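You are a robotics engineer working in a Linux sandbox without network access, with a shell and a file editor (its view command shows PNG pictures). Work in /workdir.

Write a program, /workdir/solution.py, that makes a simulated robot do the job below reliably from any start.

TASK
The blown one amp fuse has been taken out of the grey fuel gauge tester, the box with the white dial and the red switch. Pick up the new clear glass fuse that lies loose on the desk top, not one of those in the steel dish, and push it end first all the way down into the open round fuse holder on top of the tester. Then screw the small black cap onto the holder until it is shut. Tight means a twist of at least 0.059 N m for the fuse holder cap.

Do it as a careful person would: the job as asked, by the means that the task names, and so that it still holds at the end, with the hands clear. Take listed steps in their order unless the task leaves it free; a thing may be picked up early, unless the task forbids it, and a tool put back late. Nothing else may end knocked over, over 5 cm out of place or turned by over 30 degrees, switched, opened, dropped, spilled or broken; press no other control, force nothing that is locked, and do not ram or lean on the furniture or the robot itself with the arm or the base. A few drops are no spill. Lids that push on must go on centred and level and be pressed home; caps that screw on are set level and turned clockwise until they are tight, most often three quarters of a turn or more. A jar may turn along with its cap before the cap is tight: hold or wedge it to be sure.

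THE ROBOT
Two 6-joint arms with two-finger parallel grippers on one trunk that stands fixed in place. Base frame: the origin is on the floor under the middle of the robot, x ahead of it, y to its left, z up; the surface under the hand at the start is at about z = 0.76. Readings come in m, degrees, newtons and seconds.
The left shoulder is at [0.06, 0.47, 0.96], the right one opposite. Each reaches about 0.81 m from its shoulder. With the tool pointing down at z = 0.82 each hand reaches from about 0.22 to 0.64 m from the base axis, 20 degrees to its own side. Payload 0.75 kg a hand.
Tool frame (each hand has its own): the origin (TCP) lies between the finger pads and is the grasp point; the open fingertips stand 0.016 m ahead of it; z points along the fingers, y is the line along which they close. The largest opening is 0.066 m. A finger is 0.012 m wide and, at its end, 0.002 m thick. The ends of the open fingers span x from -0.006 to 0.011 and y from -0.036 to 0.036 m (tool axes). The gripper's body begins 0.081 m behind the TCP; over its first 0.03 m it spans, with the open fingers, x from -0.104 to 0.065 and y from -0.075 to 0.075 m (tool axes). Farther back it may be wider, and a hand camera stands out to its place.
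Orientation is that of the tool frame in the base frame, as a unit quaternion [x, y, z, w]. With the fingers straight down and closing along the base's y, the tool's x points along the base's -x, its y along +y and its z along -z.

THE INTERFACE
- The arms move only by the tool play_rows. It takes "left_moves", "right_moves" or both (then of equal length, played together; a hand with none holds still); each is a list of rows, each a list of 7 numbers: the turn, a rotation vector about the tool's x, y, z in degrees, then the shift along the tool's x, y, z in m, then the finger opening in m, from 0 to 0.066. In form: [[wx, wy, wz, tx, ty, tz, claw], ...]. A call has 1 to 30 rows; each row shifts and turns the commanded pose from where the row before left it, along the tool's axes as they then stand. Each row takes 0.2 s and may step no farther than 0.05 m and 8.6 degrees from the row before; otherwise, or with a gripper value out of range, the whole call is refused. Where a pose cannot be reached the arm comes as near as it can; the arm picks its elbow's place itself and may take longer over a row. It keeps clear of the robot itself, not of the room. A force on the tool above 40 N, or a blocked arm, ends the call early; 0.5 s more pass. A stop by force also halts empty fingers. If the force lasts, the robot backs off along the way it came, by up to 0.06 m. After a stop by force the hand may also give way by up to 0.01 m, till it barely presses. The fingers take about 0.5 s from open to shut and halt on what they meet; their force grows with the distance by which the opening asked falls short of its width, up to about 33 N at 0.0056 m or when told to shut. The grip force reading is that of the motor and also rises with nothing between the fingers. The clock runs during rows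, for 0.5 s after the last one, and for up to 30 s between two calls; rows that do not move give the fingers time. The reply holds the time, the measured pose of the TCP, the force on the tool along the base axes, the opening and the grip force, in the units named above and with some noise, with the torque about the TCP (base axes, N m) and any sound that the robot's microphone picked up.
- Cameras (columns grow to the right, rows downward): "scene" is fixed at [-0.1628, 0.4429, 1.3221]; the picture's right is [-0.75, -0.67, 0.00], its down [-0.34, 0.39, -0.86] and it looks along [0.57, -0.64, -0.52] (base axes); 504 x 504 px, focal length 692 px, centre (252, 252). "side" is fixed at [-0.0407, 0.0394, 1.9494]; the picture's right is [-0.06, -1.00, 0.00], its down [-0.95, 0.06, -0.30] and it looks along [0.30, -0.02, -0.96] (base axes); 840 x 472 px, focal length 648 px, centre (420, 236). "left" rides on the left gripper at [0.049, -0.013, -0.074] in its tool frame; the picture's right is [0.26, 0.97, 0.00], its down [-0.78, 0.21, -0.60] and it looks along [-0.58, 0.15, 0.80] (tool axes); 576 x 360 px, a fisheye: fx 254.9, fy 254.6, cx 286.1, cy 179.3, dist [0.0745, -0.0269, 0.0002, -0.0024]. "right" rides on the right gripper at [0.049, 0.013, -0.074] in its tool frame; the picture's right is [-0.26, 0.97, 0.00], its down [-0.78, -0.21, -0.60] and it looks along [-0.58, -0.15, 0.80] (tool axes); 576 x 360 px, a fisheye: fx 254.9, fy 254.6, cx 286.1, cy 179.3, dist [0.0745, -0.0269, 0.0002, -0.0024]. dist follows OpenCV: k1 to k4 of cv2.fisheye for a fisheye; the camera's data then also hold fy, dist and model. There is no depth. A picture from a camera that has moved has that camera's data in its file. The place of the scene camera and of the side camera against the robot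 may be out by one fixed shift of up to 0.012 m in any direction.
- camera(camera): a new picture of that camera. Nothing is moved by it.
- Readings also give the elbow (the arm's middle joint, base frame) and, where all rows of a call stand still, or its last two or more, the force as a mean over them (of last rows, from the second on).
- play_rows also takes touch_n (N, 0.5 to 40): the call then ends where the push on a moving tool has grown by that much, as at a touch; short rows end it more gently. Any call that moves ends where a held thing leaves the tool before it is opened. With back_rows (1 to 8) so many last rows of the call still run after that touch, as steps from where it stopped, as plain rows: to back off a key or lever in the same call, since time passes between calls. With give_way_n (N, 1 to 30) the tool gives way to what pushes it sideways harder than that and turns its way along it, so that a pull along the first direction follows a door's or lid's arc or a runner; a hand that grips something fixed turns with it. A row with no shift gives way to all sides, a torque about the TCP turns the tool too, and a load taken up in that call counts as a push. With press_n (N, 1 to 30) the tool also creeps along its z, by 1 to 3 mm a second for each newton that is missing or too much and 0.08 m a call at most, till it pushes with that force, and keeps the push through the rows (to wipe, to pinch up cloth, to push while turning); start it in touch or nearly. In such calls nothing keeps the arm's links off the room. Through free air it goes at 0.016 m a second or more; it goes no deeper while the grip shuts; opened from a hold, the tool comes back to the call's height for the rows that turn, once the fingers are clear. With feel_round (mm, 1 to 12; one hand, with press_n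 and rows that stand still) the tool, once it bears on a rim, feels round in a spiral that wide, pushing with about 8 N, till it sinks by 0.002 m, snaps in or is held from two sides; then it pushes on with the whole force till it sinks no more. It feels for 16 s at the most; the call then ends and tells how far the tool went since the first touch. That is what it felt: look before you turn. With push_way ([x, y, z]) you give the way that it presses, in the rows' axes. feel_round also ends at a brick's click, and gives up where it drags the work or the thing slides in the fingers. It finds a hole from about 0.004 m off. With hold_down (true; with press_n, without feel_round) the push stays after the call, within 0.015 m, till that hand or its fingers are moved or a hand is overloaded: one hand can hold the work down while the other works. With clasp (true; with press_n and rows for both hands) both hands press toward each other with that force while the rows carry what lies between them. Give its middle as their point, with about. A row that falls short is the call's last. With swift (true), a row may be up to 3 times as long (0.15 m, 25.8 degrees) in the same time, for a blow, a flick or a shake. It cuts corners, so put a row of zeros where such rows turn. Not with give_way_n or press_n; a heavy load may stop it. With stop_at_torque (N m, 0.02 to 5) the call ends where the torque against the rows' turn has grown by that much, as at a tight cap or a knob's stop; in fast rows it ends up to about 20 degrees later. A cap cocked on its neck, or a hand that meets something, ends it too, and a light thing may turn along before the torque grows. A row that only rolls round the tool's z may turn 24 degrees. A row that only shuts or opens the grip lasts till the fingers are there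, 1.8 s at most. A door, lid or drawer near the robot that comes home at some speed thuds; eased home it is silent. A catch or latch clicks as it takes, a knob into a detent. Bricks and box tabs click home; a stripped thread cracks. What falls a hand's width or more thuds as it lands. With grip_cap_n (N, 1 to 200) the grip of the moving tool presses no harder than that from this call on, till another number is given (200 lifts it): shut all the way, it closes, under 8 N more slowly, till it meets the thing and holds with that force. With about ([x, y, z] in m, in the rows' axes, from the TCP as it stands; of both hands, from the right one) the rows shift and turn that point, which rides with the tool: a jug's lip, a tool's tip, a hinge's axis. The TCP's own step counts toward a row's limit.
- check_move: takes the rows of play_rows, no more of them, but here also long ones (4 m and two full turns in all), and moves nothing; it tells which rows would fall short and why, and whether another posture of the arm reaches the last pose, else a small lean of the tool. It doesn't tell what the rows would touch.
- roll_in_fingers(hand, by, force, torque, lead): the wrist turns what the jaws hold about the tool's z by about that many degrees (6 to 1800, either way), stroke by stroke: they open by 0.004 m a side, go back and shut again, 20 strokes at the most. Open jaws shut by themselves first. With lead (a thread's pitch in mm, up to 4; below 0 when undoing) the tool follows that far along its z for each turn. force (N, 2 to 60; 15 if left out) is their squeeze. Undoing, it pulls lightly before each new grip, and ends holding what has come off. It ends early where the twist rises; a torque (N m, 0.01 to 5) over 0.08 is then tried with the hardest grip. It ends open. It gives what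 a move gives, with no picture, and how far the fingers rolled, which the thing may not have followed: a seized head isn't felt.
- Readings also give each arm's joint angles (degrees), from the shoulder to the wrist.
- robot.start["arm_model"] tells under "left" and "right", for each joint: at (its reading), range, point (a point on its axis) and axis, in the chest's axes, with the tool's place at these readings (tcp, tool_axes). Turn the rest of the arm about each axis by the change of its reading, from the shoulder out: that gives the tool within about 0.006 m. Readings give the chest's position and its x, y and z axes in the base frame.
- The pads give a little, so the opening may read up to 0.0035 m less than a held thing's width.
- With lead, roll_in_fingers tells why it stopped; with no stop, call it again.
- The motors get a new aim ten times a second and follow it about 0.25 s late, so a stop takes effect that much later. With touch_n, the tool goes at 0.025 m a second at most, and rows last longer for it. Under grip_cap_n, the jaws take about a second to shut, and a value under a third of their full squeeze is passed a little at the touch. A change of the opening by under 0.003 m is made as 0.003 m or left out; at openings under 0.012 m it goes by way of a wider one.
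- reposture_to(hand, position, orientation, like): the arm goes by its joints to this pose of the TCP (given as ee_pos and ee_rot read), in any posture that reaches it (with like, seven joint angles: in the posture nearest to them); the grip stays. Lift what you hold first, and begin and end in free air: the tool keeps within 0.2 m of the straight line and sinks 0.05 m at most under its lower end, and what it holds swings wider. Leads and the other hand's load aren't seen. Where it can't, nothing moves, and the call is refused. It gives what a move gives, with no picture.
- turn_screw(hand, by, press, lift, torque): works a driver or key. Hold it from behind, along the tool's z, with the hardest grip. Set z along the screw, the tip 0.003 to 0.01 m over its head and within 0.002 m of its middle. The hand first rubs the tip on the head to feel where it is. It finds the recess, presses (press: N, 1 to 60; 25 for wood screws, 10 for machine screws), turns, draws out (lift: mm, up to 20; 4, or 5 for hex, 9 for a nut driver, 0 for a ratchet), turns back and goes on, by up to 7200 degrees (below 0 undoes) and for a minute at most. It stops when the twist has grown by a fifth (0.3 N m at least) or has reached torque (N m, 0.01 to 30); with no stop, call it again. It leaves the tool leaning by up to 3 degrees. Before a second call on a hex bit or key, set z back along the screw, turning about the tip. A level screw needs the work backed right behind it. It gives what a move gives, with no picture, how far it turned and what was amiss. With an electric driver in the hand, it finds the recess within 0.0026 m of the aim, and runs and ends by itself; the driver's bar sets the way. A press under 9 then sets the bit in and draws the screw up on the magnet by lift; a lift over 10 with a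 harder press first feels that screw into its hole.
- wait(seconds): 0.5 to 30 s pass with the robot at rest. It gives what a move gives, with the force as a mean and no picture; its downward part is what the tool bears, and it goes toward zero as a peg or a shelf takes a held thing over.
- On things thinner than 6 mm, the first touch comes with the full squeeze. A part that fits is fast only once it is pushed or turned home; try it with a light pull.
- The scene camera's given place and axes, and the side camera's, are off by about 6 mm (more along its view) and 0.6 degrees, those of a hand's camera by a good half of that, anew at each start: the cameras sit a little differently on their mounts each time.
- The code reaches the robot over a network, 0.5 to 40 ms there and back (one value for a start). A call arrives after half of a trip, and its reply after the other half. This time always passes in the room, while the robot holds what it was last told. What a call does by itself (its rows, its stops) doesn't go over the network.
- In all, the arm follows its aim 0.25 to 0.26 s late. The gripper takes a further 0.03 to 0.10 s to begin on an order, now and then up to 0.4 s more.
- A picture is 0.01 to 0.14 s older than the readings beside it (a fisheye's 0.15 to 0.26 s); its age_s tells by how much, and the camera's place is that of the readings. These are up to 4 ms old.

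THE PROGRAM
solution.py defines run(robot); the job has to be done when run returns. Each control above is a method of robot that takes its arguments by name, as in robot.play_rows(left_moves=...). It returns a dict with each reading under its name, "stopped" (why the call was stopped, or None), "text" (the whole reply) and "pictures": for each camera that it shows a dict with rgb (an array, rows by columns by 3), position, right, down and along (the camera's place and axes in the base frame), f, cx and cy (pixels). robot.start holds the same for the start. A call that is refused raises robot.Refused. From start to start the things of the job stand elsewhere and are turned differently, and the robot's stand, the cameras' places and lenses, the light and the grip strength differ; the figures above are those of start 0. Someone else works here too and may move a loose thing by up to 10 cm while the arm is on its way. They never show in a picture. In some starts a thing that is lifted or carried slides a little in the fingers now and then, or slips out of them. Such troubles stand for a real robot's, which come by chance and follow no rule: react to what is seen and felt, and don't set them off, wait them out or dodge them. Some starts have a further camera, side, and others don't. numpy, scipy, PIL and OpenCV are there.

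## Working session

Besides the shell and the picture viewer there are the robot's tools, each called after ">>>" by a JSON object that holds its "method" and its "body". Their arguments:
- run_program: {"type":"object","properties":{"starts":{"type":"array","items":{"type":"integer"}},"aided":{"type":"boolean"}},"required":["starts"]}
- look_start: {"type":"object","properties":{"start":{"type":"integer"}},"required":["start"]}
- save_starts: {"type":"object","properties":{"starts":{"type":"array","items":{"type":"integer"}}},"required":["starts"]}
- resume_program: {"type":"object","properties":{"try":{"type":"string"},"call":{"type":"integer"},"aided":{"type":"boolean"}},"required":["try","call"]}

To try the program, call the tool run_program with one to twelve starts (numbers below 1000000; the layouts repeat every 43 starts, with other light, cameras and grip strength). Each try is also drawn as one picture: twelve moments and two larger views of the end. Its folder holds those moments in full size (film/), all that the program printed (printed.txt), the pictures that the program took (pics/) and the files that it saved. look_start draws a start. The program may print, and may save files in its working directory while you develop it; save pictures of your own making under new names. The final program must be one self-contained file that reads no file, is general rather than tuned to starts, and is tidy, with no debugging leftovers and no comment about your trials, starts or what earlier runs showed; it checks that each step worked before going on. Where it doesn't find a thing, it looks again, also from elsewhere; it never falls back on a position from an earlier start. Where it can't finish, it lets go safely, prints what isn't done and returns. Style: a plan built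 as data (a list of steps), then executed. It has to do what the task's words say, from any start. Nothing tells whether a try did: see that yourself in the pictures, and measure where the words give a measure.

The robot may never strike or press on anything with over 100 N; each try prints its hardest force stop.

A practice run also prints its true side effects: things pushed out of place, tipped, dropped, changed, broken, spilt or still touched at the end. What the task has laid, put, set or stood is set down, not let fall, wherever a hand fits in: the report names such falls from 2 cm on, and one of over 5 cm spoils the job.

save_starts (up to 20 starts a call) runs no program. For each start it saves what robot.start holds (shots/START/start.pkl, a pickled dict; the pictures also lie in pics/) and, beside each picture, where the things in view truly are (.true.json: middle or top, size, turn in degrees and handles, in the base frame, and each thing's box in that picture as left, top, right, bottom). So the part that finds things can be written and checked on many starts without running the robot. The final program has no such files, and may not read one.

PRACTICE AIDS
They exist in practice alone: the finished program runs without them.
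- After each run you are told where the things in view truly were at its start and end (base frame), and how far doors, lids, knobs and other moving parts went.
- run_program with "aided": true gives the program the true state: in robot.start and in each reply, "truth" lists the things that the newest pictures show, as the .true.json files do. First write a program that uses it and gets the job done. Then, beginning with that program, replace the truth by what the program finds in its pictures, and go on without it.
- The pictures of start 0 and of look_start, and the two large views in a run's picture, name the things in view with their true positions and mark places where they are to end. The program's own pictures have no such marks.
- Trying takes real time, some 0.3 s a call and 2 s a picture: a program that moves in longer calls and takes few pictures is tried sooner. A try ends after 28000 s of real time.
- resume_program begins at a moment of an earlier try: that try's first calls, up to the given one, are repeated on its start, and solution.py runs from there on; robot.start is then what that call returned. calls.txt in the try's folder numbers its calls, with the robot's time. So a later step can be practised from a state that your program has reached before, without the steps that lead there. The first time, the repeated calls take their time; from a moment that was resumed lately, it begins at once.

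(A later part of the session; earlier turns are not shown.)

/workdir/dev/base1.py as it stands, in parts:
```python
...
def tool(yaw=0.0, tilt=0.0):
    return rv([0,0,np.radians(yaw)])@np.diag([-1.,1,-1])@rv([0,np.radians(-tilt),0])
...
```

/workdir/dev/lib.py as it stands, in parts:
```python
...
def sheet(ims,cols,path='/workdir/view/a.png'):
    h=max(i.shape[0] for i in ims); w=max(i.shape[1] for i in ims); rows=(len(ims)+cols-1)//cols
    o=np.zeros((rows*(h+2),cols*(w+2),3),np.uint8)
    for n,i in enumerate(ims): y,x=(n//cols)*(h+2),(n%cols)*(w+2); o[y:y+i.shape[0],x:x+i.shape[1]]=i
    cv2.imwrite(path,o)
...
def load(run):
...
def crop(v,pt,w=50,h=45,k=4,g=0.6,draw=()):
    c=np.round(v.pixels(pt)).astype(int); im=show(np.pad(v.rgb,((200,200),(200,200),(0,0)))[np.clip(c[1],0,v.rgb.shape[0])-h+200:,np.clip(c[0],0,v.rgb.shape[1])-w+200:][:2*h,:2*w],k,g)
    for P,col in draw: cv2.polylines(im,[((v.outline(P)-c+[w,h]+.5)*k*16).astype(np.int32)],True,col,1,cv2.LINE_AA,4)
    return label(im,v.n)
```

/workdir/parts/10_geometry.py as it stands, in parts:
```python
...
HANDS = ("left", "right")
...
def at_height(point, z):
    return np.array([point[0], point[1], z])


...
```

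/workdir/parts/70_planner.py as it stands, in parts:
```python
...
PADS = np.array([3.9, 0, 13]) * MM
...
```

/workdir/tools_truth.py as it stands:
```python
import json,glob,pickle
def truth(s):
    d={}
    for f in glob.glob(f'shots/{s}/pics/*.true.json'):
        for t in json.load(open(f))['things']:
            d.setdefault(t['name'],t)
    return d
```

>>> {"method": "run_program", "body": {"starts": [345,347,348,349,351,353,356,357,359,361,362,363], "aided": true}}

```text
start 345: the program ran to its end; ended at 456 s after 418 calls; force stops 0; side effects: none; picture: runs/046_start345/film.png
truly, at the start (base frame, m): one amp fuse middle [0.37, -0.06, 0.763], turned -90.0 degrees; tester fuse holder top [0.412, 0.127, 0.794], turned 53.0 degrees; fuel gauge tester middle [0.358, 0.103, 0.795], turned 53.0 degrees; tester switch middle [0.387, 0.095, 0.814], turned to -10.0 degrees (shut -10.0, open 10.0); fuel gauge needle middle [0.337, 0.059, 0.812], turned to -0.0 degrees (shut 0.0, open 100.0); tester battery middle [0.297, 0.094, 0.796], turned 53.0 degrees; fuse holder cap middle [0.44, -0.08, 0.77], turned -90.0 degrees; test probe middle [0.514, 0.262, 0.768], turned 108.0 degrees; test probe middle [0.539, 0.253, 0.768], turned 104.0 degrees; smoked five amp fuse middle [0.61, -0.088, 0.767], turned -90.0 degrees; five amp fuse middle [0.61, -0.064, 0.767], turned -85.0 degrees; fuse dish middle [0.61, -0.065, 0.77], turned -90.0 degrees; fifteen amp fuse middle [0.614, -0.076, 0.767], turned -95.0 degrees; smoked one amp fuse middle [0.635, -0.07, 0.767], turned 0.0 degrees; red lead plug middle [0.628, 0.27, 0.797], turned -70.0 degrees; soldering iron power key middle [0.692, -0.23, 0.809], slid to -0.0 (shut 0.0, open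 0.001)
truly, at the end (base frame, m): one amp fuse middle [0.414, 0.126, 0.81], turned -174.0 degrees; tester fuse holder top [0.413, 0.126, 0.794], turned 51.0 degrees; fuel gauge tester middle [0.358, 0.104, 0.795], turned 51.0 degrees; fuse holder cap middle [0.413, 0.126, 0.821], turned 153.0 degrees; tester battery middle [0.297, 0.096, 0.796], turned 51.0 degrees; tester switch middle [0.388, 0.095, 0.814], turned to -10.0 degrees (shut -10.0, open 10.0); test probe middle [0.514, 0.262, 0.768], turned 108.0 degrees; fuel gauge needle middle [0.337, 0.06, 0.812], turned to 0.0 degrees (shut 0.0, open 100.0); test probe middle [0.539, 0.253, 0.768], turned 104.0 degrees; shop rag middle [0.558, -0.571, 0.771], its own corners [[0.586, -0.566, 0.761], [0.653, -0.623, 0.761], [0.55, -0.617, 0.771], [0.49, -0.55, 0.761]], 52% lying open
truly, parts that move: tester switch turns from -10 (shut) to 10 (open) degrees: -10 at the start, -10 to -10 on the way, -10 at the end; fuel gauge needle turns from 0 (shut) to 100 (open) degrees: -0 at the start, -0 to -0 on the way, 0 at the end; soldering iron power key slides from 0 (shut) to 1 (open) mm: -0 at the start, -0 to -0 on the way, -0 at the end; multimeter dial turns from 0 (shut) to 135 (open) degrees: 0 at the start, 0 to 0 on the way, 0 at the end; monitor power key slides from 0 (shut) to 1 (open) mm: -0 at the start, -0 to -0 on the way, -0 at the end; monitor screen turns from -4 (shut) to 14 (open) degrees: 0 at the start, 0 to 0 on the way, 0 at the end
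conf r 1 0.381,-0.068; pick fuse r m0.72 y-2 l45; try slid -0.0; press -6.3; press 15.9; conf r 1 0.451,-0.089; pick cap r m0.94 y30 l15; put 0.31,-0.04; conf l 1 0.308,-0.021; pick cap l m0.94 y300 l15; try; press 0.8; the cap is tight: after 215 degrees the twist has risen by 0.24 N m

start 347: the program ran to its end; ended at 361 s after 347 calls; force stops 0; side effects: none; picture: runs/046_start347/film.png
truly, at the start (base frame, m): one amp fuse middle [0.42, -0.11, 0.763], turned -90.0 degrees; tester fuse holder top [0.35, 0.076, 0.794], turned -163.0 degrees; fuel gauge tester middle [0.408, 0.064, 0.795], turned -163.0 degrees; fuse holder cap middle [0.49, -0.13, 0.77], turned -90.0 degrees; tester switch middle [0.389, 0.088, 0.814], turned to -10.0 degrees (shut -10.0, open 10.0); fuel gauge needle middle [0.451, 0.088, 0.812], turned to -0.0 degrees (shut 0.0, open 100.0); tester battery middle [0.463, 0.036, 0.796], turned -163.0 degrees; smoked five amp fuse middle [0.66, -0.138, 0.767], turned -90.0 degrees; five amp fuse middle [0.66, -0.114, 0.767], turned -85.0 degrees; fuse dish middle [0.66, -0.115, 0.77], turned -90.0 degrees; fifteen amp fuse middle [0.664, -0.126, 0.767], turned -95.0 degrees; test probe middle [0.564, 0.212, 0.768], turned 108.0 degrees; smoked one amp fuse middle [0.685, -0.12, 0.767], turned 0.0 degrees; test probe middle [0.589, 0.203, 0.768], turned 104.0 degrees; soldering iron middle [0.771, -0.28, 0.8], turned 0.0 degrees; black lead plug middle [0.66, 0.252, 0.797], turned -70.0 degrees
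truly, at the end (base frame, m): one amp fuse middle [0.353, 0.074, 0.81], turned -150.0 degrees; tester fuse holder top [0.353, 0.074, 0.794], turned -165.0 degrees; fuel gauge tester middle [0.41, 0.06, 0.795], turned -165.0 degrees; fuse holder cap middle [0.353, 0.074, 0.821], turned 128.0 degrees; tester switch middle [0.392, 0.085, 0.814], turned to -10.0 degrees (shut -10.0, open 10.0); fuel gauge needle middle [0.454, 0.084, 0.812], turned to 0.0 degrees (shut 0.0, open 100.0)
truly, parts that move: tester switch turns from -10 (shut) to 10 (open) degrees: -10 at the start, -10 to -10 on the way, -10 at the end; fuel gauge needle turns from 0 (shut) to 100 (open) degrees: -0 at the start, -0 to -0 on the way, 0 at the end; monitor power key slides from 0 (shut) to 1 (open) mm: -0 at the start, -0 to -0 on the way, -0 at the end; multimeter dial turns from 0 (shut) to 135 (open) degrees: 0 at the start, 0 to 0 on the way, 0 at the end
conf r 1 0.424,-0.105; pick fuse r m0.89 y0 l45; try slid -0.0; press 15.8; conf r 1 0.495,-0.125; pick cap r m0.78 y90 l30; try slid 0.0; press 1.6; the cap is tight: after 185 degrees the twist has risen by 0.16 N m

start 348: the program ran to its end; ended at 405 s after 374 calls; force stops 0; side effects: none; picture: runs/046_start348/film.png
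truly, at the start (base frame, m): one amp fuse middle [0.37, -0.11, 0.763], turned -90.0 degrees; tester fuse holder top [0.338, 0.018, 0.794], turned -101.0 degrees; fuel gauge tester middle [0.376, 0.064, 0.795], turned -101.0 degrees; fuse holder cap middle [0.44, -0.13, 0.77], turned -90.0 degrees; fuel gauge needle middle [0.375, 0.113, 0.812], turned to -0.0 degrees (shut 0.0, open 100.0); tester switch middle [0.346, 0.058, 0.814], turned to -10.0 degrees (shut -10.0, open 10.0); tester battery middle [0.427, 0.1, 0.796], turned -101.0 degrees; smoked five amp fuse middle [0.61, -0.138, 0.767], turned -90.0 degrees; five amp fuse middle [0.61, -0.114, 0.767], turned -85.0 degrees; fuse dish middle [0.61, -0.115, 0.77], turned -90.0 degrees; fifteen amp fuse middle [0.614, -0.126, 0.767], turned -95.0 degrees; smoked one amp fuse middle [0.635, -0.12, 0.767], turned 0.0 degrees; test probe middle [0.514, 0.212, 0.768], turned 108.0 degrees; test probe middle [0.539, 0.203, 0.768], turned 104.0 degrees; soldering iron middle [0.721, -0.28, 0.8], turned 0.0 degrees; black lead plug middle [0.61, 0.252, 0.797], turned -70.0 degrees
truly, at the end (base frame, m): one amp fuse middle [0.339, 0.018, 0.81], turned -158.0 degrees; tester fuse holder top [0.338, 0.018, 0.794], turned -101.0 degrees; fuel gauge tester middle [0.376, 0.064, 0.795], turned -101.0 degrees; fuel gauge needle middle [0.375, 0.113, 0.812], turned to 0.0 degrees (shut 0.0, open 100.0); tester switch middle [0.346, 0.058, 0.814], turned to -10.0 degrees (shut -10.0, open 10.0); tester battery middle [0.427, 0.1, 0.796], turned -101.0 degrees; test probe middle [0.514, 0.212, 0.768], turned 108.0 degrees; fuse holder cap middle [0.338, 0.018, 0.821], turned 112.0 degrees; test probe middle [0.539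, 0.203, 0.768], turned 104.0 degrees
truly, parts that move: fuel gauge needle turns from 0 (shut) to 100 (open) degrees: -0 at the start, -0 to -0 on the way, 0 at the end; tester switch turns from -10 (shut) to 10 (open) degrees: -10 at the start, -10 to -10 on the way, -10 at the end; monitor power key slides from 0 (shut) to 1 (open) mm: -0 at the start, -0 to -0 on the way, -0 at the end; soldering iron power key slides from 0 (shut) to 1 (open) mm: -0 at the start, -0 to -0 on the way, -0 at the end; multimeter dial turns from 0 (shut) to 135 (open) degrees: 0 at the start, 0 to 0 on the way, 0 at the end
conf r 1 0.370,-0.108; pick fuse r m0.78 y-1 l45; try slid -0.0; press 16.0; conf r 1 0.441,-0.127; pick cap r m0.93 y30 l15; try slid 0.0; try slid 0.0; press 0.7; the cap is tight: after 195 degrees the twist has risen by 0.19 N m

start 349: the program ran to its end; ended at 370 s after 362 calls; force stops 0; side effects: none; picture: runs/046_start349/film.png
truly, at the start (base frame, m): one amp fuse middle [0.42, -0.11, 0.763], turned -90.0 degrees; tester fuse holder top [0.437, 0.057, 0.794], turned -90.0 degrees; fuel gauge tester middle [0.466, 0.109, 0.795], turned -90.0 degrees; fuse holder cap middle [0.49, -0.13, 0.77], turned -90.0 degrees; tester switch middle [0.437, 0.098, 0.814], turned to -10.0 degrees (shut -10.0, open 10.0); fuel gauge needle middle [0.454, 0.157, 0.812], turned to -0.0 degrees (shut 0.0, open 100.0); smoked five amp fuse middle [0.66, -0.138, 0.767], turned -90.0 degrees; five amp fuse middle [0.66, -0.114, 0.767], turned -85.0 degrees; fuse dish middle [0.66, -0.115, 0.77], turned -90.0 degrees; fifteen amp fuse middle [0.664, -0.126, 0.767], turned -95.0 degrees; tester battery middle [0.508, 0.154, 0.796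], turned -90.0 degrees; smoked one amp fuse middle [0.685, -0.12, 0.767], turned 0.0 degrees; soldering iron middle [0.771, -0.28, 0.8], turned 0.0 degrees; test probe middle [0.564, 0.212, 0.768], turned 108.0 degrees
truly, at the end (base frame, m): one amp fuse middle [0.439, 0.056, 0.81], turned -162.0 degrees; tester fuse holder top [0.439, 0.055, 0.794], turned -90.0 degrees; fuel gauge tester middle [0.468, 0.107, 0.795], turned -90.0 degrees; fuel gauge needle middle [0.457, 0.155, 0.812], turned to 0.0 degrees (shut 0.0, open 100.0); tester switch middle [0.44, 0.096, 0.814], turned to -10.0 degrees (shut -10.0, open 10.0); tester battery middle [0.511, 0.152, 0.796], turned -90.0 degrees; fuse holder cap middle [0.439, 0.055, 0.821], turned 148.0 degrees
truly, parts that move: tester switch turns from -10 (shut) to 10 (open) degrees: -10 at the start, -10 to -10 on the way, -10 at the end; fuel gauge needle turns from 0 (shut) to 100 (open) degrees: -0 at the start, -0 to -0 on the way, 0 at the end; multimeter dial turns from 0 (shut) to 135 (open) degrees: 0 at the start, 0 to 0 on the way, 0 at the end; soldering iron power key slides from 0 (shut) to 1 (open) mm: -0 at the start, -0 to -0 on the way, -0 at the end; monitor power key slides from 0 (shut) to 1 (open) mm: -0 at the start, -0 to -0 on the way, -0 at the end
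conf r 1 0.426,-0.112; pick fuse r m0.81 y-2 l45; try slid -0.0; press 16.3; conf r 1 0.496,-0.135; pick cap r m0.77 y0 l30; try slid 4.4; press 11.7; press -1.8; the cap is tight: after 180 degrees the twist has risen by 0.17 N m

start 351: the program ran to its end; ended at 370 s after 342 calls; force stops 0; side effects: none; picture: runs/046_start351/film.png
truly, at the start (base frame, m): one amp fuse middle [0.42, -0.11, 0.763], turned -90.0 degrees; tester fuse holder top [0.436, 0.054, 0.794], turned 46.0 degrees; fuel gauge tester middle [0.379, 0.036, 0.795], turned 46.0 degrees; tester switch middle [0.408, 0.024, 0.814], turned to -10.0 degrees (shut -10.0, open 10.0); tester battery middle [0.318, 0.034, 0.796], turned 46.0 degrees; fuel gauge needle middle [0.354, -0.006, 0.812], turned to -0.0 degrees (shut 0.0, open 100.0); test probe middle [0.564, 0.212, 0.768], turned 108.0 degrees; test probe middle [0.589, 0.203, 0.768], turned 104.0 degrees; fuse holder cap middle [0.49, -0.13, 0.77], turned -90.0 degrees; black lead plug middle [0.66, 0.252, 0.797], turned -70.0 degrees; red lead plug middle [0.678, 0.22, 0.797], turned -70.0 degrees; multimeter dial middle [0.713, 0.255, 0.801], turned to 0.0 degrees (shut 0.0, open 135.0); smoked five amp fuse middle [0.66, -0.138, 0.767], turned -90.0 degrees; multimeter middle [0.728, 0.26, 0.78], turned -70.0 degrees; test lead middle [0.717, 0.269, 0.764]; five amp fuse middle [0.66, -0.114, 0.767], turned -85.0 degrees
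truly, at the end (base frame, m): one amp fuse middle [0.439, 0.055, 0.81], turned -162.0 degrees; tester fuse holder top [0.439, 0.055, 0.794], turned 44.0 degrees; fuel gauge tester middle [0.381, 0.039, 0.795], turned 44.0 degrees; tester battery middle [0.32, 0.039, 0.796], turned 44.0 degrees; fuse holder cap middle [0.439, 0.055, 0.821], turned 148.0 degrees
truly, parts that move: tester switch turns from -10 (shut) to 10 (open) degrees: -10 at the start, -10 to -10 on the way, -10 at the end; fuel gauge needle turns from 0 (shut) to 100 (open) degrees: -0 at the start, -0 to -0 on the way, 0 at the end; multimeter dial turns from 0 (shut) to 135 (open) degrees: 0 at the start, 0 to 0 on the way, 0 at the end; monitor power key slides from 0 (shut) to 1 (open) mm: -0 at the start, -0 to -0 on the way, -0 at the end
conf r 1 0.418,-0.113; pick fuse r m0.88 y-1 l45; try slid 0.0; press 15.4; conf r 1 0.488,-0.133; pick cap r m0.77 y0 l30; try slid -0.0; press 2.3; the cap is tight: after 180 degrees the twist has risen by 0.18 N m

start 353: the program ran to its end; ended at 470 s after 425 calls; force stops 0; side effects: none; picture: runs/046_start353/film.png
truly, at the start (base frame, m): one amp fuse middle [0.42, -0.11, 0.763], turned -90.0 degrees; tester fuse holder top [0.394, 0.14, 0.794], turned 94.0 degrees; fuel gauge tester middle [0.37, 0.086, 0.795], turned 94.0 degrees; tester switch middle [0.397, 0.1, 0.814], turned to -10.0 degrees (shut -10.0, open 10.0); fuel gauge needle middle [0.384, 0.039, 0.812], turned to -0.0 degrees (shut 0.0, open 100.0); tester battery middle [0.331, 0.038, 0.796], turned 94.0 degrees; fuse holder cap middle [0.49, -0.13, 0.77], turned -90.0 degrees; test probe middle [0.564, 0.212, 0.768], turned 108.0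 degrees; test probe middle [0.589, 0.203, 0.768], turned 104.0 degrees; red lead plug middle [0.678, 0.22, 0.797], turned -70.0 degrees; fuse dish middle [0.66, -0.115, 0.77], turned -90.0 degrees
truly, at the end (base frame, m): one amp fuse middle [0.398, 0.137, 0.81], turned -159.0 degrees; tester fuse holder top [0.398, 0.137, 0.794], turned 93.0 degrees; fuel gauge tester middle [0.373, 0.083, 0.795], turned 93.0 degrees; fuse holder cap middle [0.398, 0.137, 0.821], turned 165.0 degrees; tester switch middle [0.4, 0.096, 0.814], turned to -10.0 degrees (shut -10.0, open 10.0)
truly, parts that move: tester switch turns from -10 (shut) to 10 (open) degrees: -10 at the start, -10 to -10 on the way, -10 at the end; fuel gauge needle turns from 0 (shut) to 100 (open) degrees: -0 at the start, -0 to -0 on the way, -0 at the end; multimeter dial turns from 0 (shut) to 135 (open) degrees: 0 at the start, 0 to 0 on the way, 0 at the end; soldering iron power key slides from 0 (shut) to 1 (open) mm: -0 at the start, -0 to -0 on the way, -0 at the end; monitor power key slides from 0 (shut) to 1 (open) mm: -0 at the start, -0 to -0 on the way, -0 at the end
conf r 1 0.417,-0.110; pick fuse r m0.64 y0 l45; try slid 0.0; press -7.8; press 16.1; conf r 1 0.487,-0.129; pick cap r m0.94 y30 l15; put 0.32,-0.04; conf l 1 0.334,-0.028; pick cap l m0.84 y270 l15; try slid 0.0; press 1.1; the cap is tight: after 200 degrees the twist has risen by 0.20 N m

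start 356: the program ran to its end; ended at 372 s after 346 calls; force stops 0; side effects: none; picture: runs/046_start356/film.png
truly, at the start (base frame, m): one amp fuse middle [0.42, -0.11, 0.763], turned -90.0 degrees; tester fuse holder top [0.43, 0.073, 0.794], turned -27.0 degrees; fuel gauge tester middle [0.397, 0.122, 0.795], turned -27.0 degrees; tester switch middle [0.394, 0.092, 0.814], turned to -10.0 degrees (shut -10.0, open 10.0); tester battery middle [0.376, 0.181, 0.796], turned -27.0 degrees; test probe middle [0.564, 0.212, 0.768], turned 108.0 degrees; fuse holder cap middle [0.49, -0.13, 0.77], turned -90.0 degrees; test probe middle [0.589, 0.203, 0.768], turned 104.0 degrees; black lead plug middle [0.66, 0.252, 0.797], turned -70.0 degrees; red lead plug middle [0.678, 0.22, 0.797], turned -70.0 degrees
truly, at the end (base frame, m): one amp fuse middle [0.434, 0.072, 0.81], turned 139.0 degrees; tester fuse holder top [0.434, 0.071, 0.794], turned -27.0 degrees; fuel gauge tester middle [0.4, 0.12, 0.795], turned -27.0 degrees; tester battery middle [0.379, 0.178, 0.796], turned -27.0 degrees; fuel gauge needle middle [0.352, 0.132, 0.812], turned to 0.0 degrees (shut 0.0, open 100.0); tester switch middle [0.397, 0.09, 0.814], turned to -10.0 degrees (shut -10.0, open 10.0); fuse holder cap middle [0.434, 0.071, 0.821], turned 61.0 degrees
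truly, parts that move: tester switch turns from -10 (shut) to 10 (open) degrees: -10 at the start, -10 to -10 on the way, -10 at the end; fuel gauge needle turns from 0 (shut) to 100 (open) degrees: -0 at the start, -0 to -0 on the way, 0 at the end; multimeter dial turns from 0 (shut) to 135 (open) degrees: 0 at the start, 0 to 0 on the way, 0 at the end; monitor power key slides from 0 (shut) to 1 (open) mm: -0 at the start, -0 to -0 on the way, -0 at the end
conf r 1 0.421,-0.109; pick fuse r m0.88 y-1 l45; try; press 16.2; conf r 1 0.491,-0.129; pick cap r m0.77 y90 l30; try; press 5.6; press 0.0; the cap is tight: after 170 degrees the twist has risen by 0.20 N m

start 357: the program ran to its end; ended at 380 s after 342 calls; force stops 0; side effects: none; picture: runs/046_start357/film.png
truly, at the start (base frame, m): one amp fuse middle [0.37, -0.16, 0.763], turned -90.0 degrees; tester fuse holder top [0.384, 0.042, 0.794], turned -12.0 degrees; fuel gauge tester middle [0.339, 0.081, 0.795], turned -12.0 degrees; fuel gauge needle middle [0.29, 0.081, 0.812], turned to -0.0 degrees (shut 0.0, open 100.0); tester switch middle [0.344, 0.051, 0.814], turned to -10.0 degrees (shut -10.0, open 10.0); tester battery middle [0.304, 0.132, 0.796], turned -12.0 degrees; fuse holder cap middle [0.44, -0.18, 0.77], turned -90.0 degrees; smoked five amp fuse middle [0.61, -0.188, 0.767], turned -90.0 degrees; fuse dish middle [0.61, -0.165, 0.77], turned -90.0 degrees; smoked one amp fuse middle [0.635, -0.17, 0.767], turned 0.0 degrees; test probe middle [0.514, 0.162, 0.768], turned 108.0 degrees; test probe middle [0.539, 0.153, 0.768], turned 104.0 degrees; soldering iron middle [0.721, -0.33, 0.8], turned 0.0 degrees
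truly, at the end (base frame, m): one amp fuse middle [0.385, 0.04, 0.81], turned -147.0 degrees; tester fuse holder top [0.385, 0.04, 0.794], turned -13.0 degrees; fuel gauge tester middle [0.341, 0.079, 0.795], turned -13.0 degrees; tester battery middle [0.307, 0.131, 0.796], turned -13.0 degrees; fuel gauge needle middle [0.292, 0.079, 0.812], turned to 0.0 degrees (shut 0.0, open 100.0); tester switch middle [0.345, 0.049, 0.814], turned to -10.0 degrees (shut -10.0, open 10.0); fuse holder cap middle [0.385, 0.04, 0.821], turned 149.0 degrees; test probe middle [0.514, 0.162, 0.768], turned 108.0 degrees
truly, parts that move: fuel gauge needle turns from 0 (shut) to 100 (open) degrees: -0 at the start, -0 to -0 on the way, 0 at the end; tester switch turns from -10 (shut) to 10 (open) degrees: -10 at the start, -10 to -10 on the way, -10 at the end; multimeter dial turns from 0 (shut) to 135 (open) degrees: 0 at the start, 0 to 0 on the way, 0 at the end; soldering iron power key slides from 0 (shut) to 1 (open) mm: -0 at the start, -0 to -0 on the way, -0 at the end; monitor power key slides from 0 (shut) to 1 (open) mm: -0 at the start, -0 to -0 on the way, -0 at the end
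conf r 1 0.371,-0.162; pick fuse r m0.70 y-0 l45; try slid -0.0; press 16.6; conf r 1 0.441,-0.182; pick cap r m0.88 y0 l15; try; press -2.2; the cap is tight: after 185 degrees the twist has risen by 0.18 N m

start 359: the program ran to its end; ended at 387 s after 369 calls; force stops 0; side effects: none; picture: runs/046_start359/film.png
truly, at the start (base frame, m): one amp fuse middle [0.37, -0.06, 0.763], turned -90.0 degrees; tester fuse holder top [0.363, 0.02, 0.794], turned -104.0 degrees; fuel gauge tester middle [0.403, 0.063, 0.795], turned -104.0 degrees; fuse holder cap middle [0.44, -0.08, 0.77], turned -90.0 degrees; fuel gauge needle middle [0.404, 0.113, 0.812], turned to -0.0 degrees (shut 0.0, open 100.0); tester switch middle [0.373, 0.059, 0.814], turned to -10.0 degrees (shut -10.0, open 10.0); tester battery middle [0.455, 0.097, 0.796], turned -104.0 degrees; smoked five amp fuse middle [0.61, -0.088, 0.767], turned -90.0 degrees; fifteen amp fuse middle [0.614, -0.076, 0.767], turned -95.0 degrees; five amp fuse middle [0.61, -0.064, 0.767], turned -85.0 degrees; fuse dish middle [0.61, -0.065, 0.77], turned -90.0 degrees; smoked one amp fuse middle [0.635, -0.07, 0.767], turned 0.0 degrees; soldering iron power key middle [0.692, -0.23, 0.809], slid to -0.0 (shut 0.0, open 0.001); soldering iron middle [0.721, -0.23, 0.8], turned 0.0 degrees; test probe middle [0.514, 0.262, 0.768], turned 108.0 degrees; test probe middle [0.539, 0.253, 0.768], turned 104.0 degrees
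truly, at the end (base frame, m): one amp fuse middle [0.363, 0.018, 0.81], turned -159.0 degrees; tester fuse holder top [0.363, 0.018, 0.794], turned -103.0 degrees; fuel gauge tester middle [0.403, 0.062, 0.795], turned -103.0 degrees; fuel gauge needle middle [0.403, 0.111, 0.812], turned to 0.0 degrees (shut 0.0, open 100.0); test probe middle [0.514, 0.262, 0.768], turned 108.0 degrees; tester switch middle [0.372, 0.058, 0.814], turned to -10.0 degrees (shut -10.0, open 10.0); test probe middle [0.539, 0.253, 0.768], turned 104.0 degrees; tester battery middle [0.455, 0.096, 0.796], turned -103.0 degrees; shop rag middle [0.558, -0.571, 0.771], its own corners [[0.586, -0.566, 0.761], [0.653, -0.623, 0.761], [0.55, -0.617, 0.771], [0.49, -0.55, 0.761]], 52% lying open; fuse holder cap middle [0.363, 0.018, 0.821], turned 107.0 degrees
truly, parts that move: fuel gauge needle turns from 0 (shut) to 100 (open) degrees: -0 at the start, -0 to -0 on the way, 0 at the end; tester switch turns from -10 (shut) to 10 (open) degrees: -10 at the start, -10 to -10 on the way, -10 at the end; soldering iron power key slides from 0 (shut) to 1 (open) mm: -0 at the start, -0 to -0 on the way, -0 at the end; monitor power key slides from 0 (shut) to 1 (open) mm: -0 at the start, -0 to -0 on the way, -0 at the end; multimeter dial turns from 0 (shut) to 135 (open) degrees: 0 at the start, 0 to 0 on the way, 0 at the end
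conf r 1 0.375,-0.062; pick fuse r m0.91 y-1 l45; try slid -0.0; try slid -0.0; press 16.3; conf r 1 0.445,-0.081; pick cap r m0.94 y30 l15; try slid 0.0; press 1.5; the cap is tight: after 210 degrees the twist has risen by 0.21 N m

start 361: the program ran to its end; ended at 367 s after 338 calls; force stops 0; side effects: none; picture: runs/046_start361/film.png
truly, at the start (base frame, m): one amp fuse middle [0.42, -0.11, 0.763], turned -90.0 degrees; tester fuse holder top [0.302, 0.058, 0.794], turned -175.0 degrees; fuel gauge tester middle [0.356, 0.033, 0.795], turned -175.0 degrees; tester switch middle [0.342, 0.061, 0.814], turned to -10.0 degrees (shut -10.0, open 10.0); fuel gauge needle middle [0.403, 0.048, 0.812], turned to -0.0 degrees (shut 0.0, open 100.0); tester battery middle [0.404, -0.005, 0.796], turned -175.0 degrees; fuse holder cap middle [0.49, -0.13, 0.77], turned -90.0 degrees; test probe middle [0.564, 0.212, 0.768], turned 108.0 degrees; test probe middle [0.589, 0.203, 0.768], turned 104.0 degrees; smoked five amp fuse middle [0.66, -0.138, 0.767], turned -90.0 degrees; five amp fuse middle [0.66, -0.114, 0.767], turned -85.0 degrees; fifteen amp fuse middle [0.664, -0.126, 0.767], turned -95.0 degrees; fuse dish middle [0.66, -0.115, 0.77], turned -90.0 degrees; black lead plug middle [0.66, 0.252, 0.797], turned -70.0 degrees; red lead plug middle [0.678, 0.22, 0.797], turned -70.0 degrees; smoked one amp fuse middle [0.685, -0.12, 0.767], turned 0.0 degrees
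truly, at the end (base frame, m): tester fuse holder top [0.303, 0.06, 0.794], turned -176.0 degrees; fuel gauge tester middle [0.357, 0.035, 0.795], turned -176.0 degrees; fuse holder cap middle [0.303, 0.06, 0.821], turned 103.0 degrees; tester switch middle [0.344, 0.063, 0.814], turned to -10.0 degrees (shut -10.0, open 10.0); fuel gauge needle middle [0.404, 0.049, 0.812], turned to 0.0 degrees (shut 0.0, open 100.0)
truly, parts that move: tester switch turns from -10 (shut) to 10 (open) degrees: -10 at the start, -10 to -10 on the way, -10 at the end; fuel gauge needle turns from 0 (shut) to 100 (open) degrees: -0 at the start, -0 to -0 on the way, 0 at the end; multimeter dial turns from 0 (shut) to 135 (open) degrees: 0 at the start, 0 to 0 on the way, 0 at the end; soldering iron power key slides from 0 (shut) to 1 (open) mm: -0 at the start, -0 to -0 on the way, -0 at the end; monitor power key slides from 0 (shut) to 1 (open) mm: -0 at the start, -0 to -0 on the way, -0 at the end
conf r 1 0.418,-0.104; pick fuse r m0.91 y-0 l45; try; press 15.9; conf r 1 0.488,-0.122; pick cap r m0.94 y60 l15; try slid -0.0; press 2.1; the cap is tight: after 180 degrees the twist has risen by 0.18 N m

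start 362: the program ran to its end; ended at 396 s after 370 calls; force stops 0; side effects: none; picture: runs/046_start362/film.png
truly, at the start (base frame, m): one amp fuse middle [0.37, -0.16, 0.763], turned -90.0 degrees; tester fuse holder top [0.334, 0.07, 0.794], turned -177.0 degrees; fuel gauge tester middle [0.388, 0.045, 0.795], turned -177.0 degrees; tester switch middle [0.375, 0.072, 0.814], turned to -10.0 degrees (shut -10.0, open 10.0); fuel gauge needle middle [0.435, 0.058, 0.812], turned to -0.0 degrees (shut 0.0, open 100.0); tester battery middle [0.435, 0.005, 0.796], turned -177.0 degrees; test probe middle [0.514, 0.162, 0.768], turned 108.0 degrees; test probe middle [0.539, 0.153, 0.768], turned 104.0 degrees; black lead plug middle [0.61, 0.202, 0.797], turned -70.0 degrees; red lead plug middle [0.628, 0.17, 0.797], turned -70.0 degrees; fuse holder cap middle [0.44, -0.18, 0.77], turned -90.0 degrees; multimeter dial middle [0.663, 0.205, 0.801], turned to 0.0 degrees (shut 0.0, open 135.0); multimeter middle [0.677, 0.211, 0.78], turned -70.0 degrees; test lead middle [0.666, 0.219, 0.764]; test lead middle [0.687, 0.217, 0.766]; five amp fuse middle [0.61, -0.164, 0.767], turned -85.0 degrees
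truly, at the end (base frame, m): one amp fuse middle [0.334, 0.069, 0.81], turned -142.0 degrees; tester fuse holder top [0.334, 0.07, 0.794], turned -177.0 degrees; fuel gauge tester middle [0.387, 0.044, 0.795], turned -177.0 degrees; fuse holder cap middle [0.334, 0.07, 0.821], turned 150.0 degrees; tester switch middle [0.374, 0.072, 0.814], turned to -10.0 degrees (shut -10.0, open 10.0); fuel gauge needle middle [0.435, 0.058, 0.812], turned to 0.0 degrees (shut 0.0, open 100.0); test probe middle [0.514, 0.162, 0.768], turned 108.0 degrees
truly, parts that move: tester switch turns from -10 (shut) to 10 (open) degrees: -10 at the start, -10 to -10 on the way, -10 at the end; fuel gauge needle turns from 0 (shut) to 100 (open) degrees: -0 at the start, -0 to -0 on the way, 0 at the end; multimeter dial turns from 0 (shut) to 135 (open) degrees: 0 at the start, 0 to 0 on the way, 0 at the end; monitor power key slides from 0 (shut) to 1 (open) mm: -0 at the start, -0 to -0 on the way, -0 at the end; soldering iron power key slides from 0 (shut) to 1 (open) mm: -0 at the start, -0 to -0 on the way, -0 at the end
conf r 1 0.376,-0.165; pick fuse r m0.74 y-1 l45; try slid -0.0; press 15.9; conf r 1 0.446,-0.185; pick cap r m0.88 y0 l15; try; try slid -0.0; press 2.4; the cap is tight: after 205 degrees the twist has risen by 0.16 N m

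start 363: the program ran to its end; ended at 499 s after 470 calls; force stops 0; side effects: none; picture: runs/046_start363/film.png
truly, at the start (base frame, m): one amp fuse middle [0.37, -0.06, 0.763], turned -90.0 degrees; tester fuse holder top [0.371, 0.072, 0.794], turned 12.0 degrees; fuel gauge tester middle [0.314, 0.089, 0.795], turned 12.0 degrees; fuse holder cap middle [0.44, -0.08, 0.77], turned -90.0 degrees; tester switch middle [0.331, 0.064, 0.814], turned to -10.0 degrees (shut -10.0, open 10.0); tester battery middle [0.261, 0.121, 0.796], turned 12.0 degrees; fuel gauge needle middle [0.269, 0.068, 0.812], turned to -0.0 degrees (shut 0.0, open 100.0); test probe middle [0.514, 0.262, 0.768], turned 108.0 degrees; test probe middle [0.54, 0.253, 0.768], turned 104.0 degrees; smoked five amp fuse middle [0.61, -0.088, 0.767], turned -90.0 degrees; fifteen amp fuse middle [0.614, -0.076, 0.767], turned -95.0 degrees; five amp fuse middle [0.61, -0.064, 0.767], turned -85.0 degrees; fuse dish middle [0.61, -0.065, 0.77], turned -90.0 degrees; smoked one amp fuse middle [0.635, -0.07, 0.767], turned 0.0 degrees; black lead plug middle [0.61, 0.302, 0.797], turned -70.0 degrees; red lead plug middle [0.628, 0.27, 0.797], turned -70.0 degrees
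truly, at the end (base frame, m): one amp fuse middle [0.371, 0.073, 0.81], turned -168.0 degrees; tester fuse holder top [0.371, 0.074, 0.794], turned 13.0 degrees; fuel gauge tester middle [0.314, 0.09, 0.795], turned 13.0 degrees; tester battery middle [0.261, 0.122, 0.796], turned 13.0 degrees; fuel gauge needle middle [0.27, 0.069, 0.812], turned to -0.0 degrees (shut 0.0, open 100.0); fuse holder cap middle [0.371, 0.074, 0.821], turned 71.0 degrees; test probe middle [0.514, 0.262, 0.768], turned 108.0 degrees; tester switch middle [0.332, 0.065, 0.814], turned to -10.0 degrees (shut -10.0, open 10.0); test probe middle [0.54, 0.253, 0.768], turned 104.0 degrees
truly, parts that move: tester switch turns from -10 (shut) to 10 (open) degrees: -10 at the start, -10 to -10 on the way, -10 at the end; fuel gauge needle turns from 0 (shut) to 100 (open) degrees: -0 at the start, -0 to -0 on the way, -0 at the end; monitor power key slides from 0 (shut) to 1 (open) mm: -0 at the start, -0 to -0 on the way, -0 at the end; multimeter dial turns from 0 (shut) to 135 (open) degrees: 0 at the start, 0 to 0 on the way, 0 at the end
conf r 1 0.368,-0.053; pick fuse r m0.90 y-1 l45; try slid -0.0; press 16.0; conf r 1 0.438,-0.072; pick cap r m0.78 y90 l30; try; press 12.3; try slid -0.0; press 12.4; try slid -0.0; press 12.8; try slid -0.0; press 11.8; press -3.0; the cap is tight: after 200 degrees the twist has risen by 0.19 N m
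```

```bash
cd /workdir && cat > /tmp/s.py <<'E'
exec(open('dev/lib.py').read())
np.set_printoptions(precision=1,suppress=True,linewidth=200)
ims=[]
for run in ('046_start363','046_start349','046_start357','046_start351','040_start193'):
    D,V,A=load(run); print(run); first=True
    for v in V:
        if v.cam in HANDS and ('seat_cap' in v.who or 'bring' in v.who or 'fetch' in v.who) and v.opening>0.013 and v.opening<0.017 and 'sight_fuse' not in v.who:
            e=D['log'][v.n-1]; T=v.truth
            s=f'  {v.n} {v.who[2]}'
            if 'fuse holder cap' in T and 'tester fuse holder' in T:
                c=np.array(T['fuse holder cap']['centre'])-at_height(np.array(T['tester fuse holder']['top']),0.81)+e['extra']['holder']
                s+=f' cap in tool {(c-v.tool[0])@v.tool[1]*1000} dz {(c-v.tool[0]-v.tool[1]@PADS)[2]*1000:.1f} holder z {e["extra"]["holder"][2]*1000:.1f}'
            print(s)
            if len(ims)<10 and (run[-3:] in ('363','349')): ims.append(crop(v,v.tool[0]+v.tool[1]@PADS,45,45,3,0.45))
sheet(ims,5)
E
python3 /tmp/s.py
```

```text
046_start363
  232 new cap in tool [ 5.   3.3 11.7] dz 0.6 holder z 809.4
  240 mate cap in tool [ 3.1 -1.1 10.8] dz 2.3 holder z 809.4
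  277 mate cap in tool [ 1.7 -0.8 10.6] dz 3.1 holder z 810.2
  316 mate cap in tool [ 2.3 -1.1 10.2] dz 3.2 holder z 810.1
  354 mate cap in tool [ 2.6 -1.  10.5] dz 2.8 holder z 810.1
046_start349
  242 new cap in tool [ 3.7 -0.3 13.2] dz -0.1 holder z 810.1
  250 mate cap in tool [ 4.4 -0.5 12.2] dz 0.5 holder z 810.1
046_start357
  235 new cap in tool [ 3.   0.2 13. ] dz 0.2 holder z 809.2
  243 mate cap in tool [ 2.9  0.2 13. ] dz 0.2 holder z 809.2
046_start351
  232 new cap in tool [ 1.5  0.6 13. ] dz 1.2 holder z 809.7
  240 mate cap in tool [ 3.5  0.6 12.8] dz 0.4 holder z 809.7
040_start193
  347 new cap in tool [ 0.4  0.1 11.1] dz 3.4 holder z 810.5
  422 new cap in tool [ 3.7 -1.  12.4] dz 0.6 holder z 810.3
  430 mate cap in tool [ 3.7  0.3 12.4] dz 0.7 holder z 810.3
```

View /workdir/view/a.png

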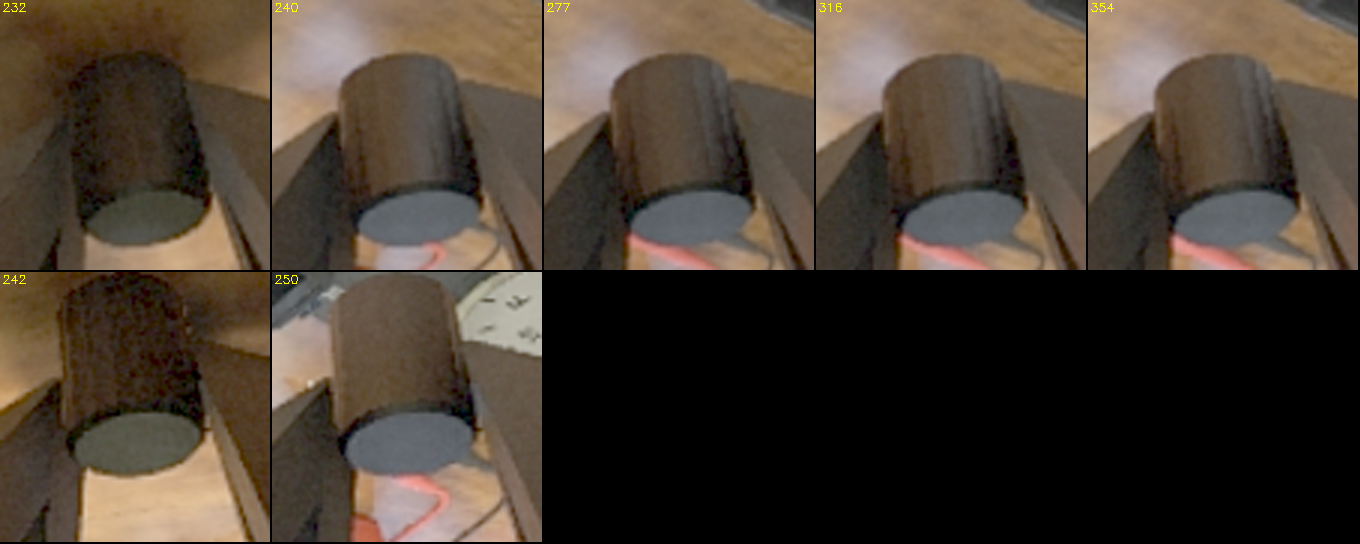

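```bash
cd /workdir && cat parts/[1-8]*.py > solution.py && python3 -m py_compile solution.py && cp solution.py /tmp/final_047.py && awk 'length>120{print FILENAME": "FNR}' solution.py; python3 -m pyflakes solution.py 2>&1 | head; grep -n "print(\|open(\|truth\|pickle" solution.py; diff /tmp/final_038.py solution.py | grep '^>' | cut -c1-125
```

```text
python3.13: No module named pyflakes
1482:                print(f"the cap is tight: after {turned / DEG:.0f} degrees the twist has risen by {rise:.2f} N m")
1523:            print(f"trouble, trying to {name}: {trouble}")
1538:        print("not done:", "; ".join(name for name, *_ in PLAN[index:]))
> class Lost(Setback):
>     """A thing is not to be had from the desk."""
> 
> 
>     FRICTION = 7  # N: a push that is read as less may be the joints' own
>             above, off, bears = now[2] - gate, goal - now, self.push > self.FRICTION
>             if bears and len(leads) > 3 and self.lead() > np.median(leads) + 4 * patience:
>             elif bears and self.lead() > max(leads[-8:]) + patience:
>     def holds(self, width):
>         return abs(self.opening + 1.3 * MM - width) < 2 * MM
> 
>             raise Lost(f"the {thing.name} is not to be seen")
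> Layby = namedtuple("Layby", "merit middle axes next_arm")
> GOOD_MERIT = 0.65
>         """The nearest bare spot where a held thing can be put down for a good delivery."""
>         best, held = Layby(-1.0, None, None, None), thing.axis @ tool_axes(grasp.yaw, grasp.lean)
>                 if put.merit > best.merit:
>                     best = best_of([best, Layby(merit, middle, axes, onward.arm)])
>             if best.merit > 0.85 - detour:
>     def route(self, thing, arms, enough):
>         """A grasp for one of some arms, and where to put the thing down if a direct delivery has not enough merit.
>         if direct.merit < enough:
>             layby = self.layby(thing, grasp, inverted * 80 * DEG, fittings)
>             if min(layby.merit, grasp.merit + 0.15) > max(direct.merit + 0.15, 0):
>         return self.arm.holds(self.width)
>         """Ends with a thing in a hand that can bring it to the holder.
> 
>         An arm that is passed the task keeps it, and after each putting down a poorer grasp will do.
>         """
>         bench, arm, passed, enough = self.bench, None, False, GOOD_MERIT
>         for _ in range(8):
>             arm = arm or self.planner.route(thing, bench.arms, enough)[0].arm
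>             grasp, layby = self.planner.route(thing, [arm] if passed else bench.arms, enough)
>                 self.put_down(layby.middle, layby.axes)
>                 arm, passed, enough = layby.next_arm, True, 0.6 * enough
>             raise Lost(f"the {thing.name} cannot be found or reached")
>         if not arm.lower(point, thing.middle - is_fuse * 6 * MM * UP, axes, thing.middle[2] + MM):
>             arm.shift(3 * MM * UP)  # eases the push, so that the fingertips slide on the desk
>     def bring(self, thing):
>         """A thing that has left the hand and is not on the desk may sit in its place; the next step feels for it."""
>         try:
>             self.fetch(thing)
>         except Lost:
>             if thing.tumbled:
>                 return
>             raise
>         self.twists.clear()
>     def insert_fuse(self):
>         self.bring(self.bench.fuse)
> 
>         self.bring(self.bench.cap)
>             if arm.holds(2 * FUSE_RADIUS):
>                 raise Undone("there is no cap on the fuse")
>                 raise Setback("the fingers missed the cap")
```

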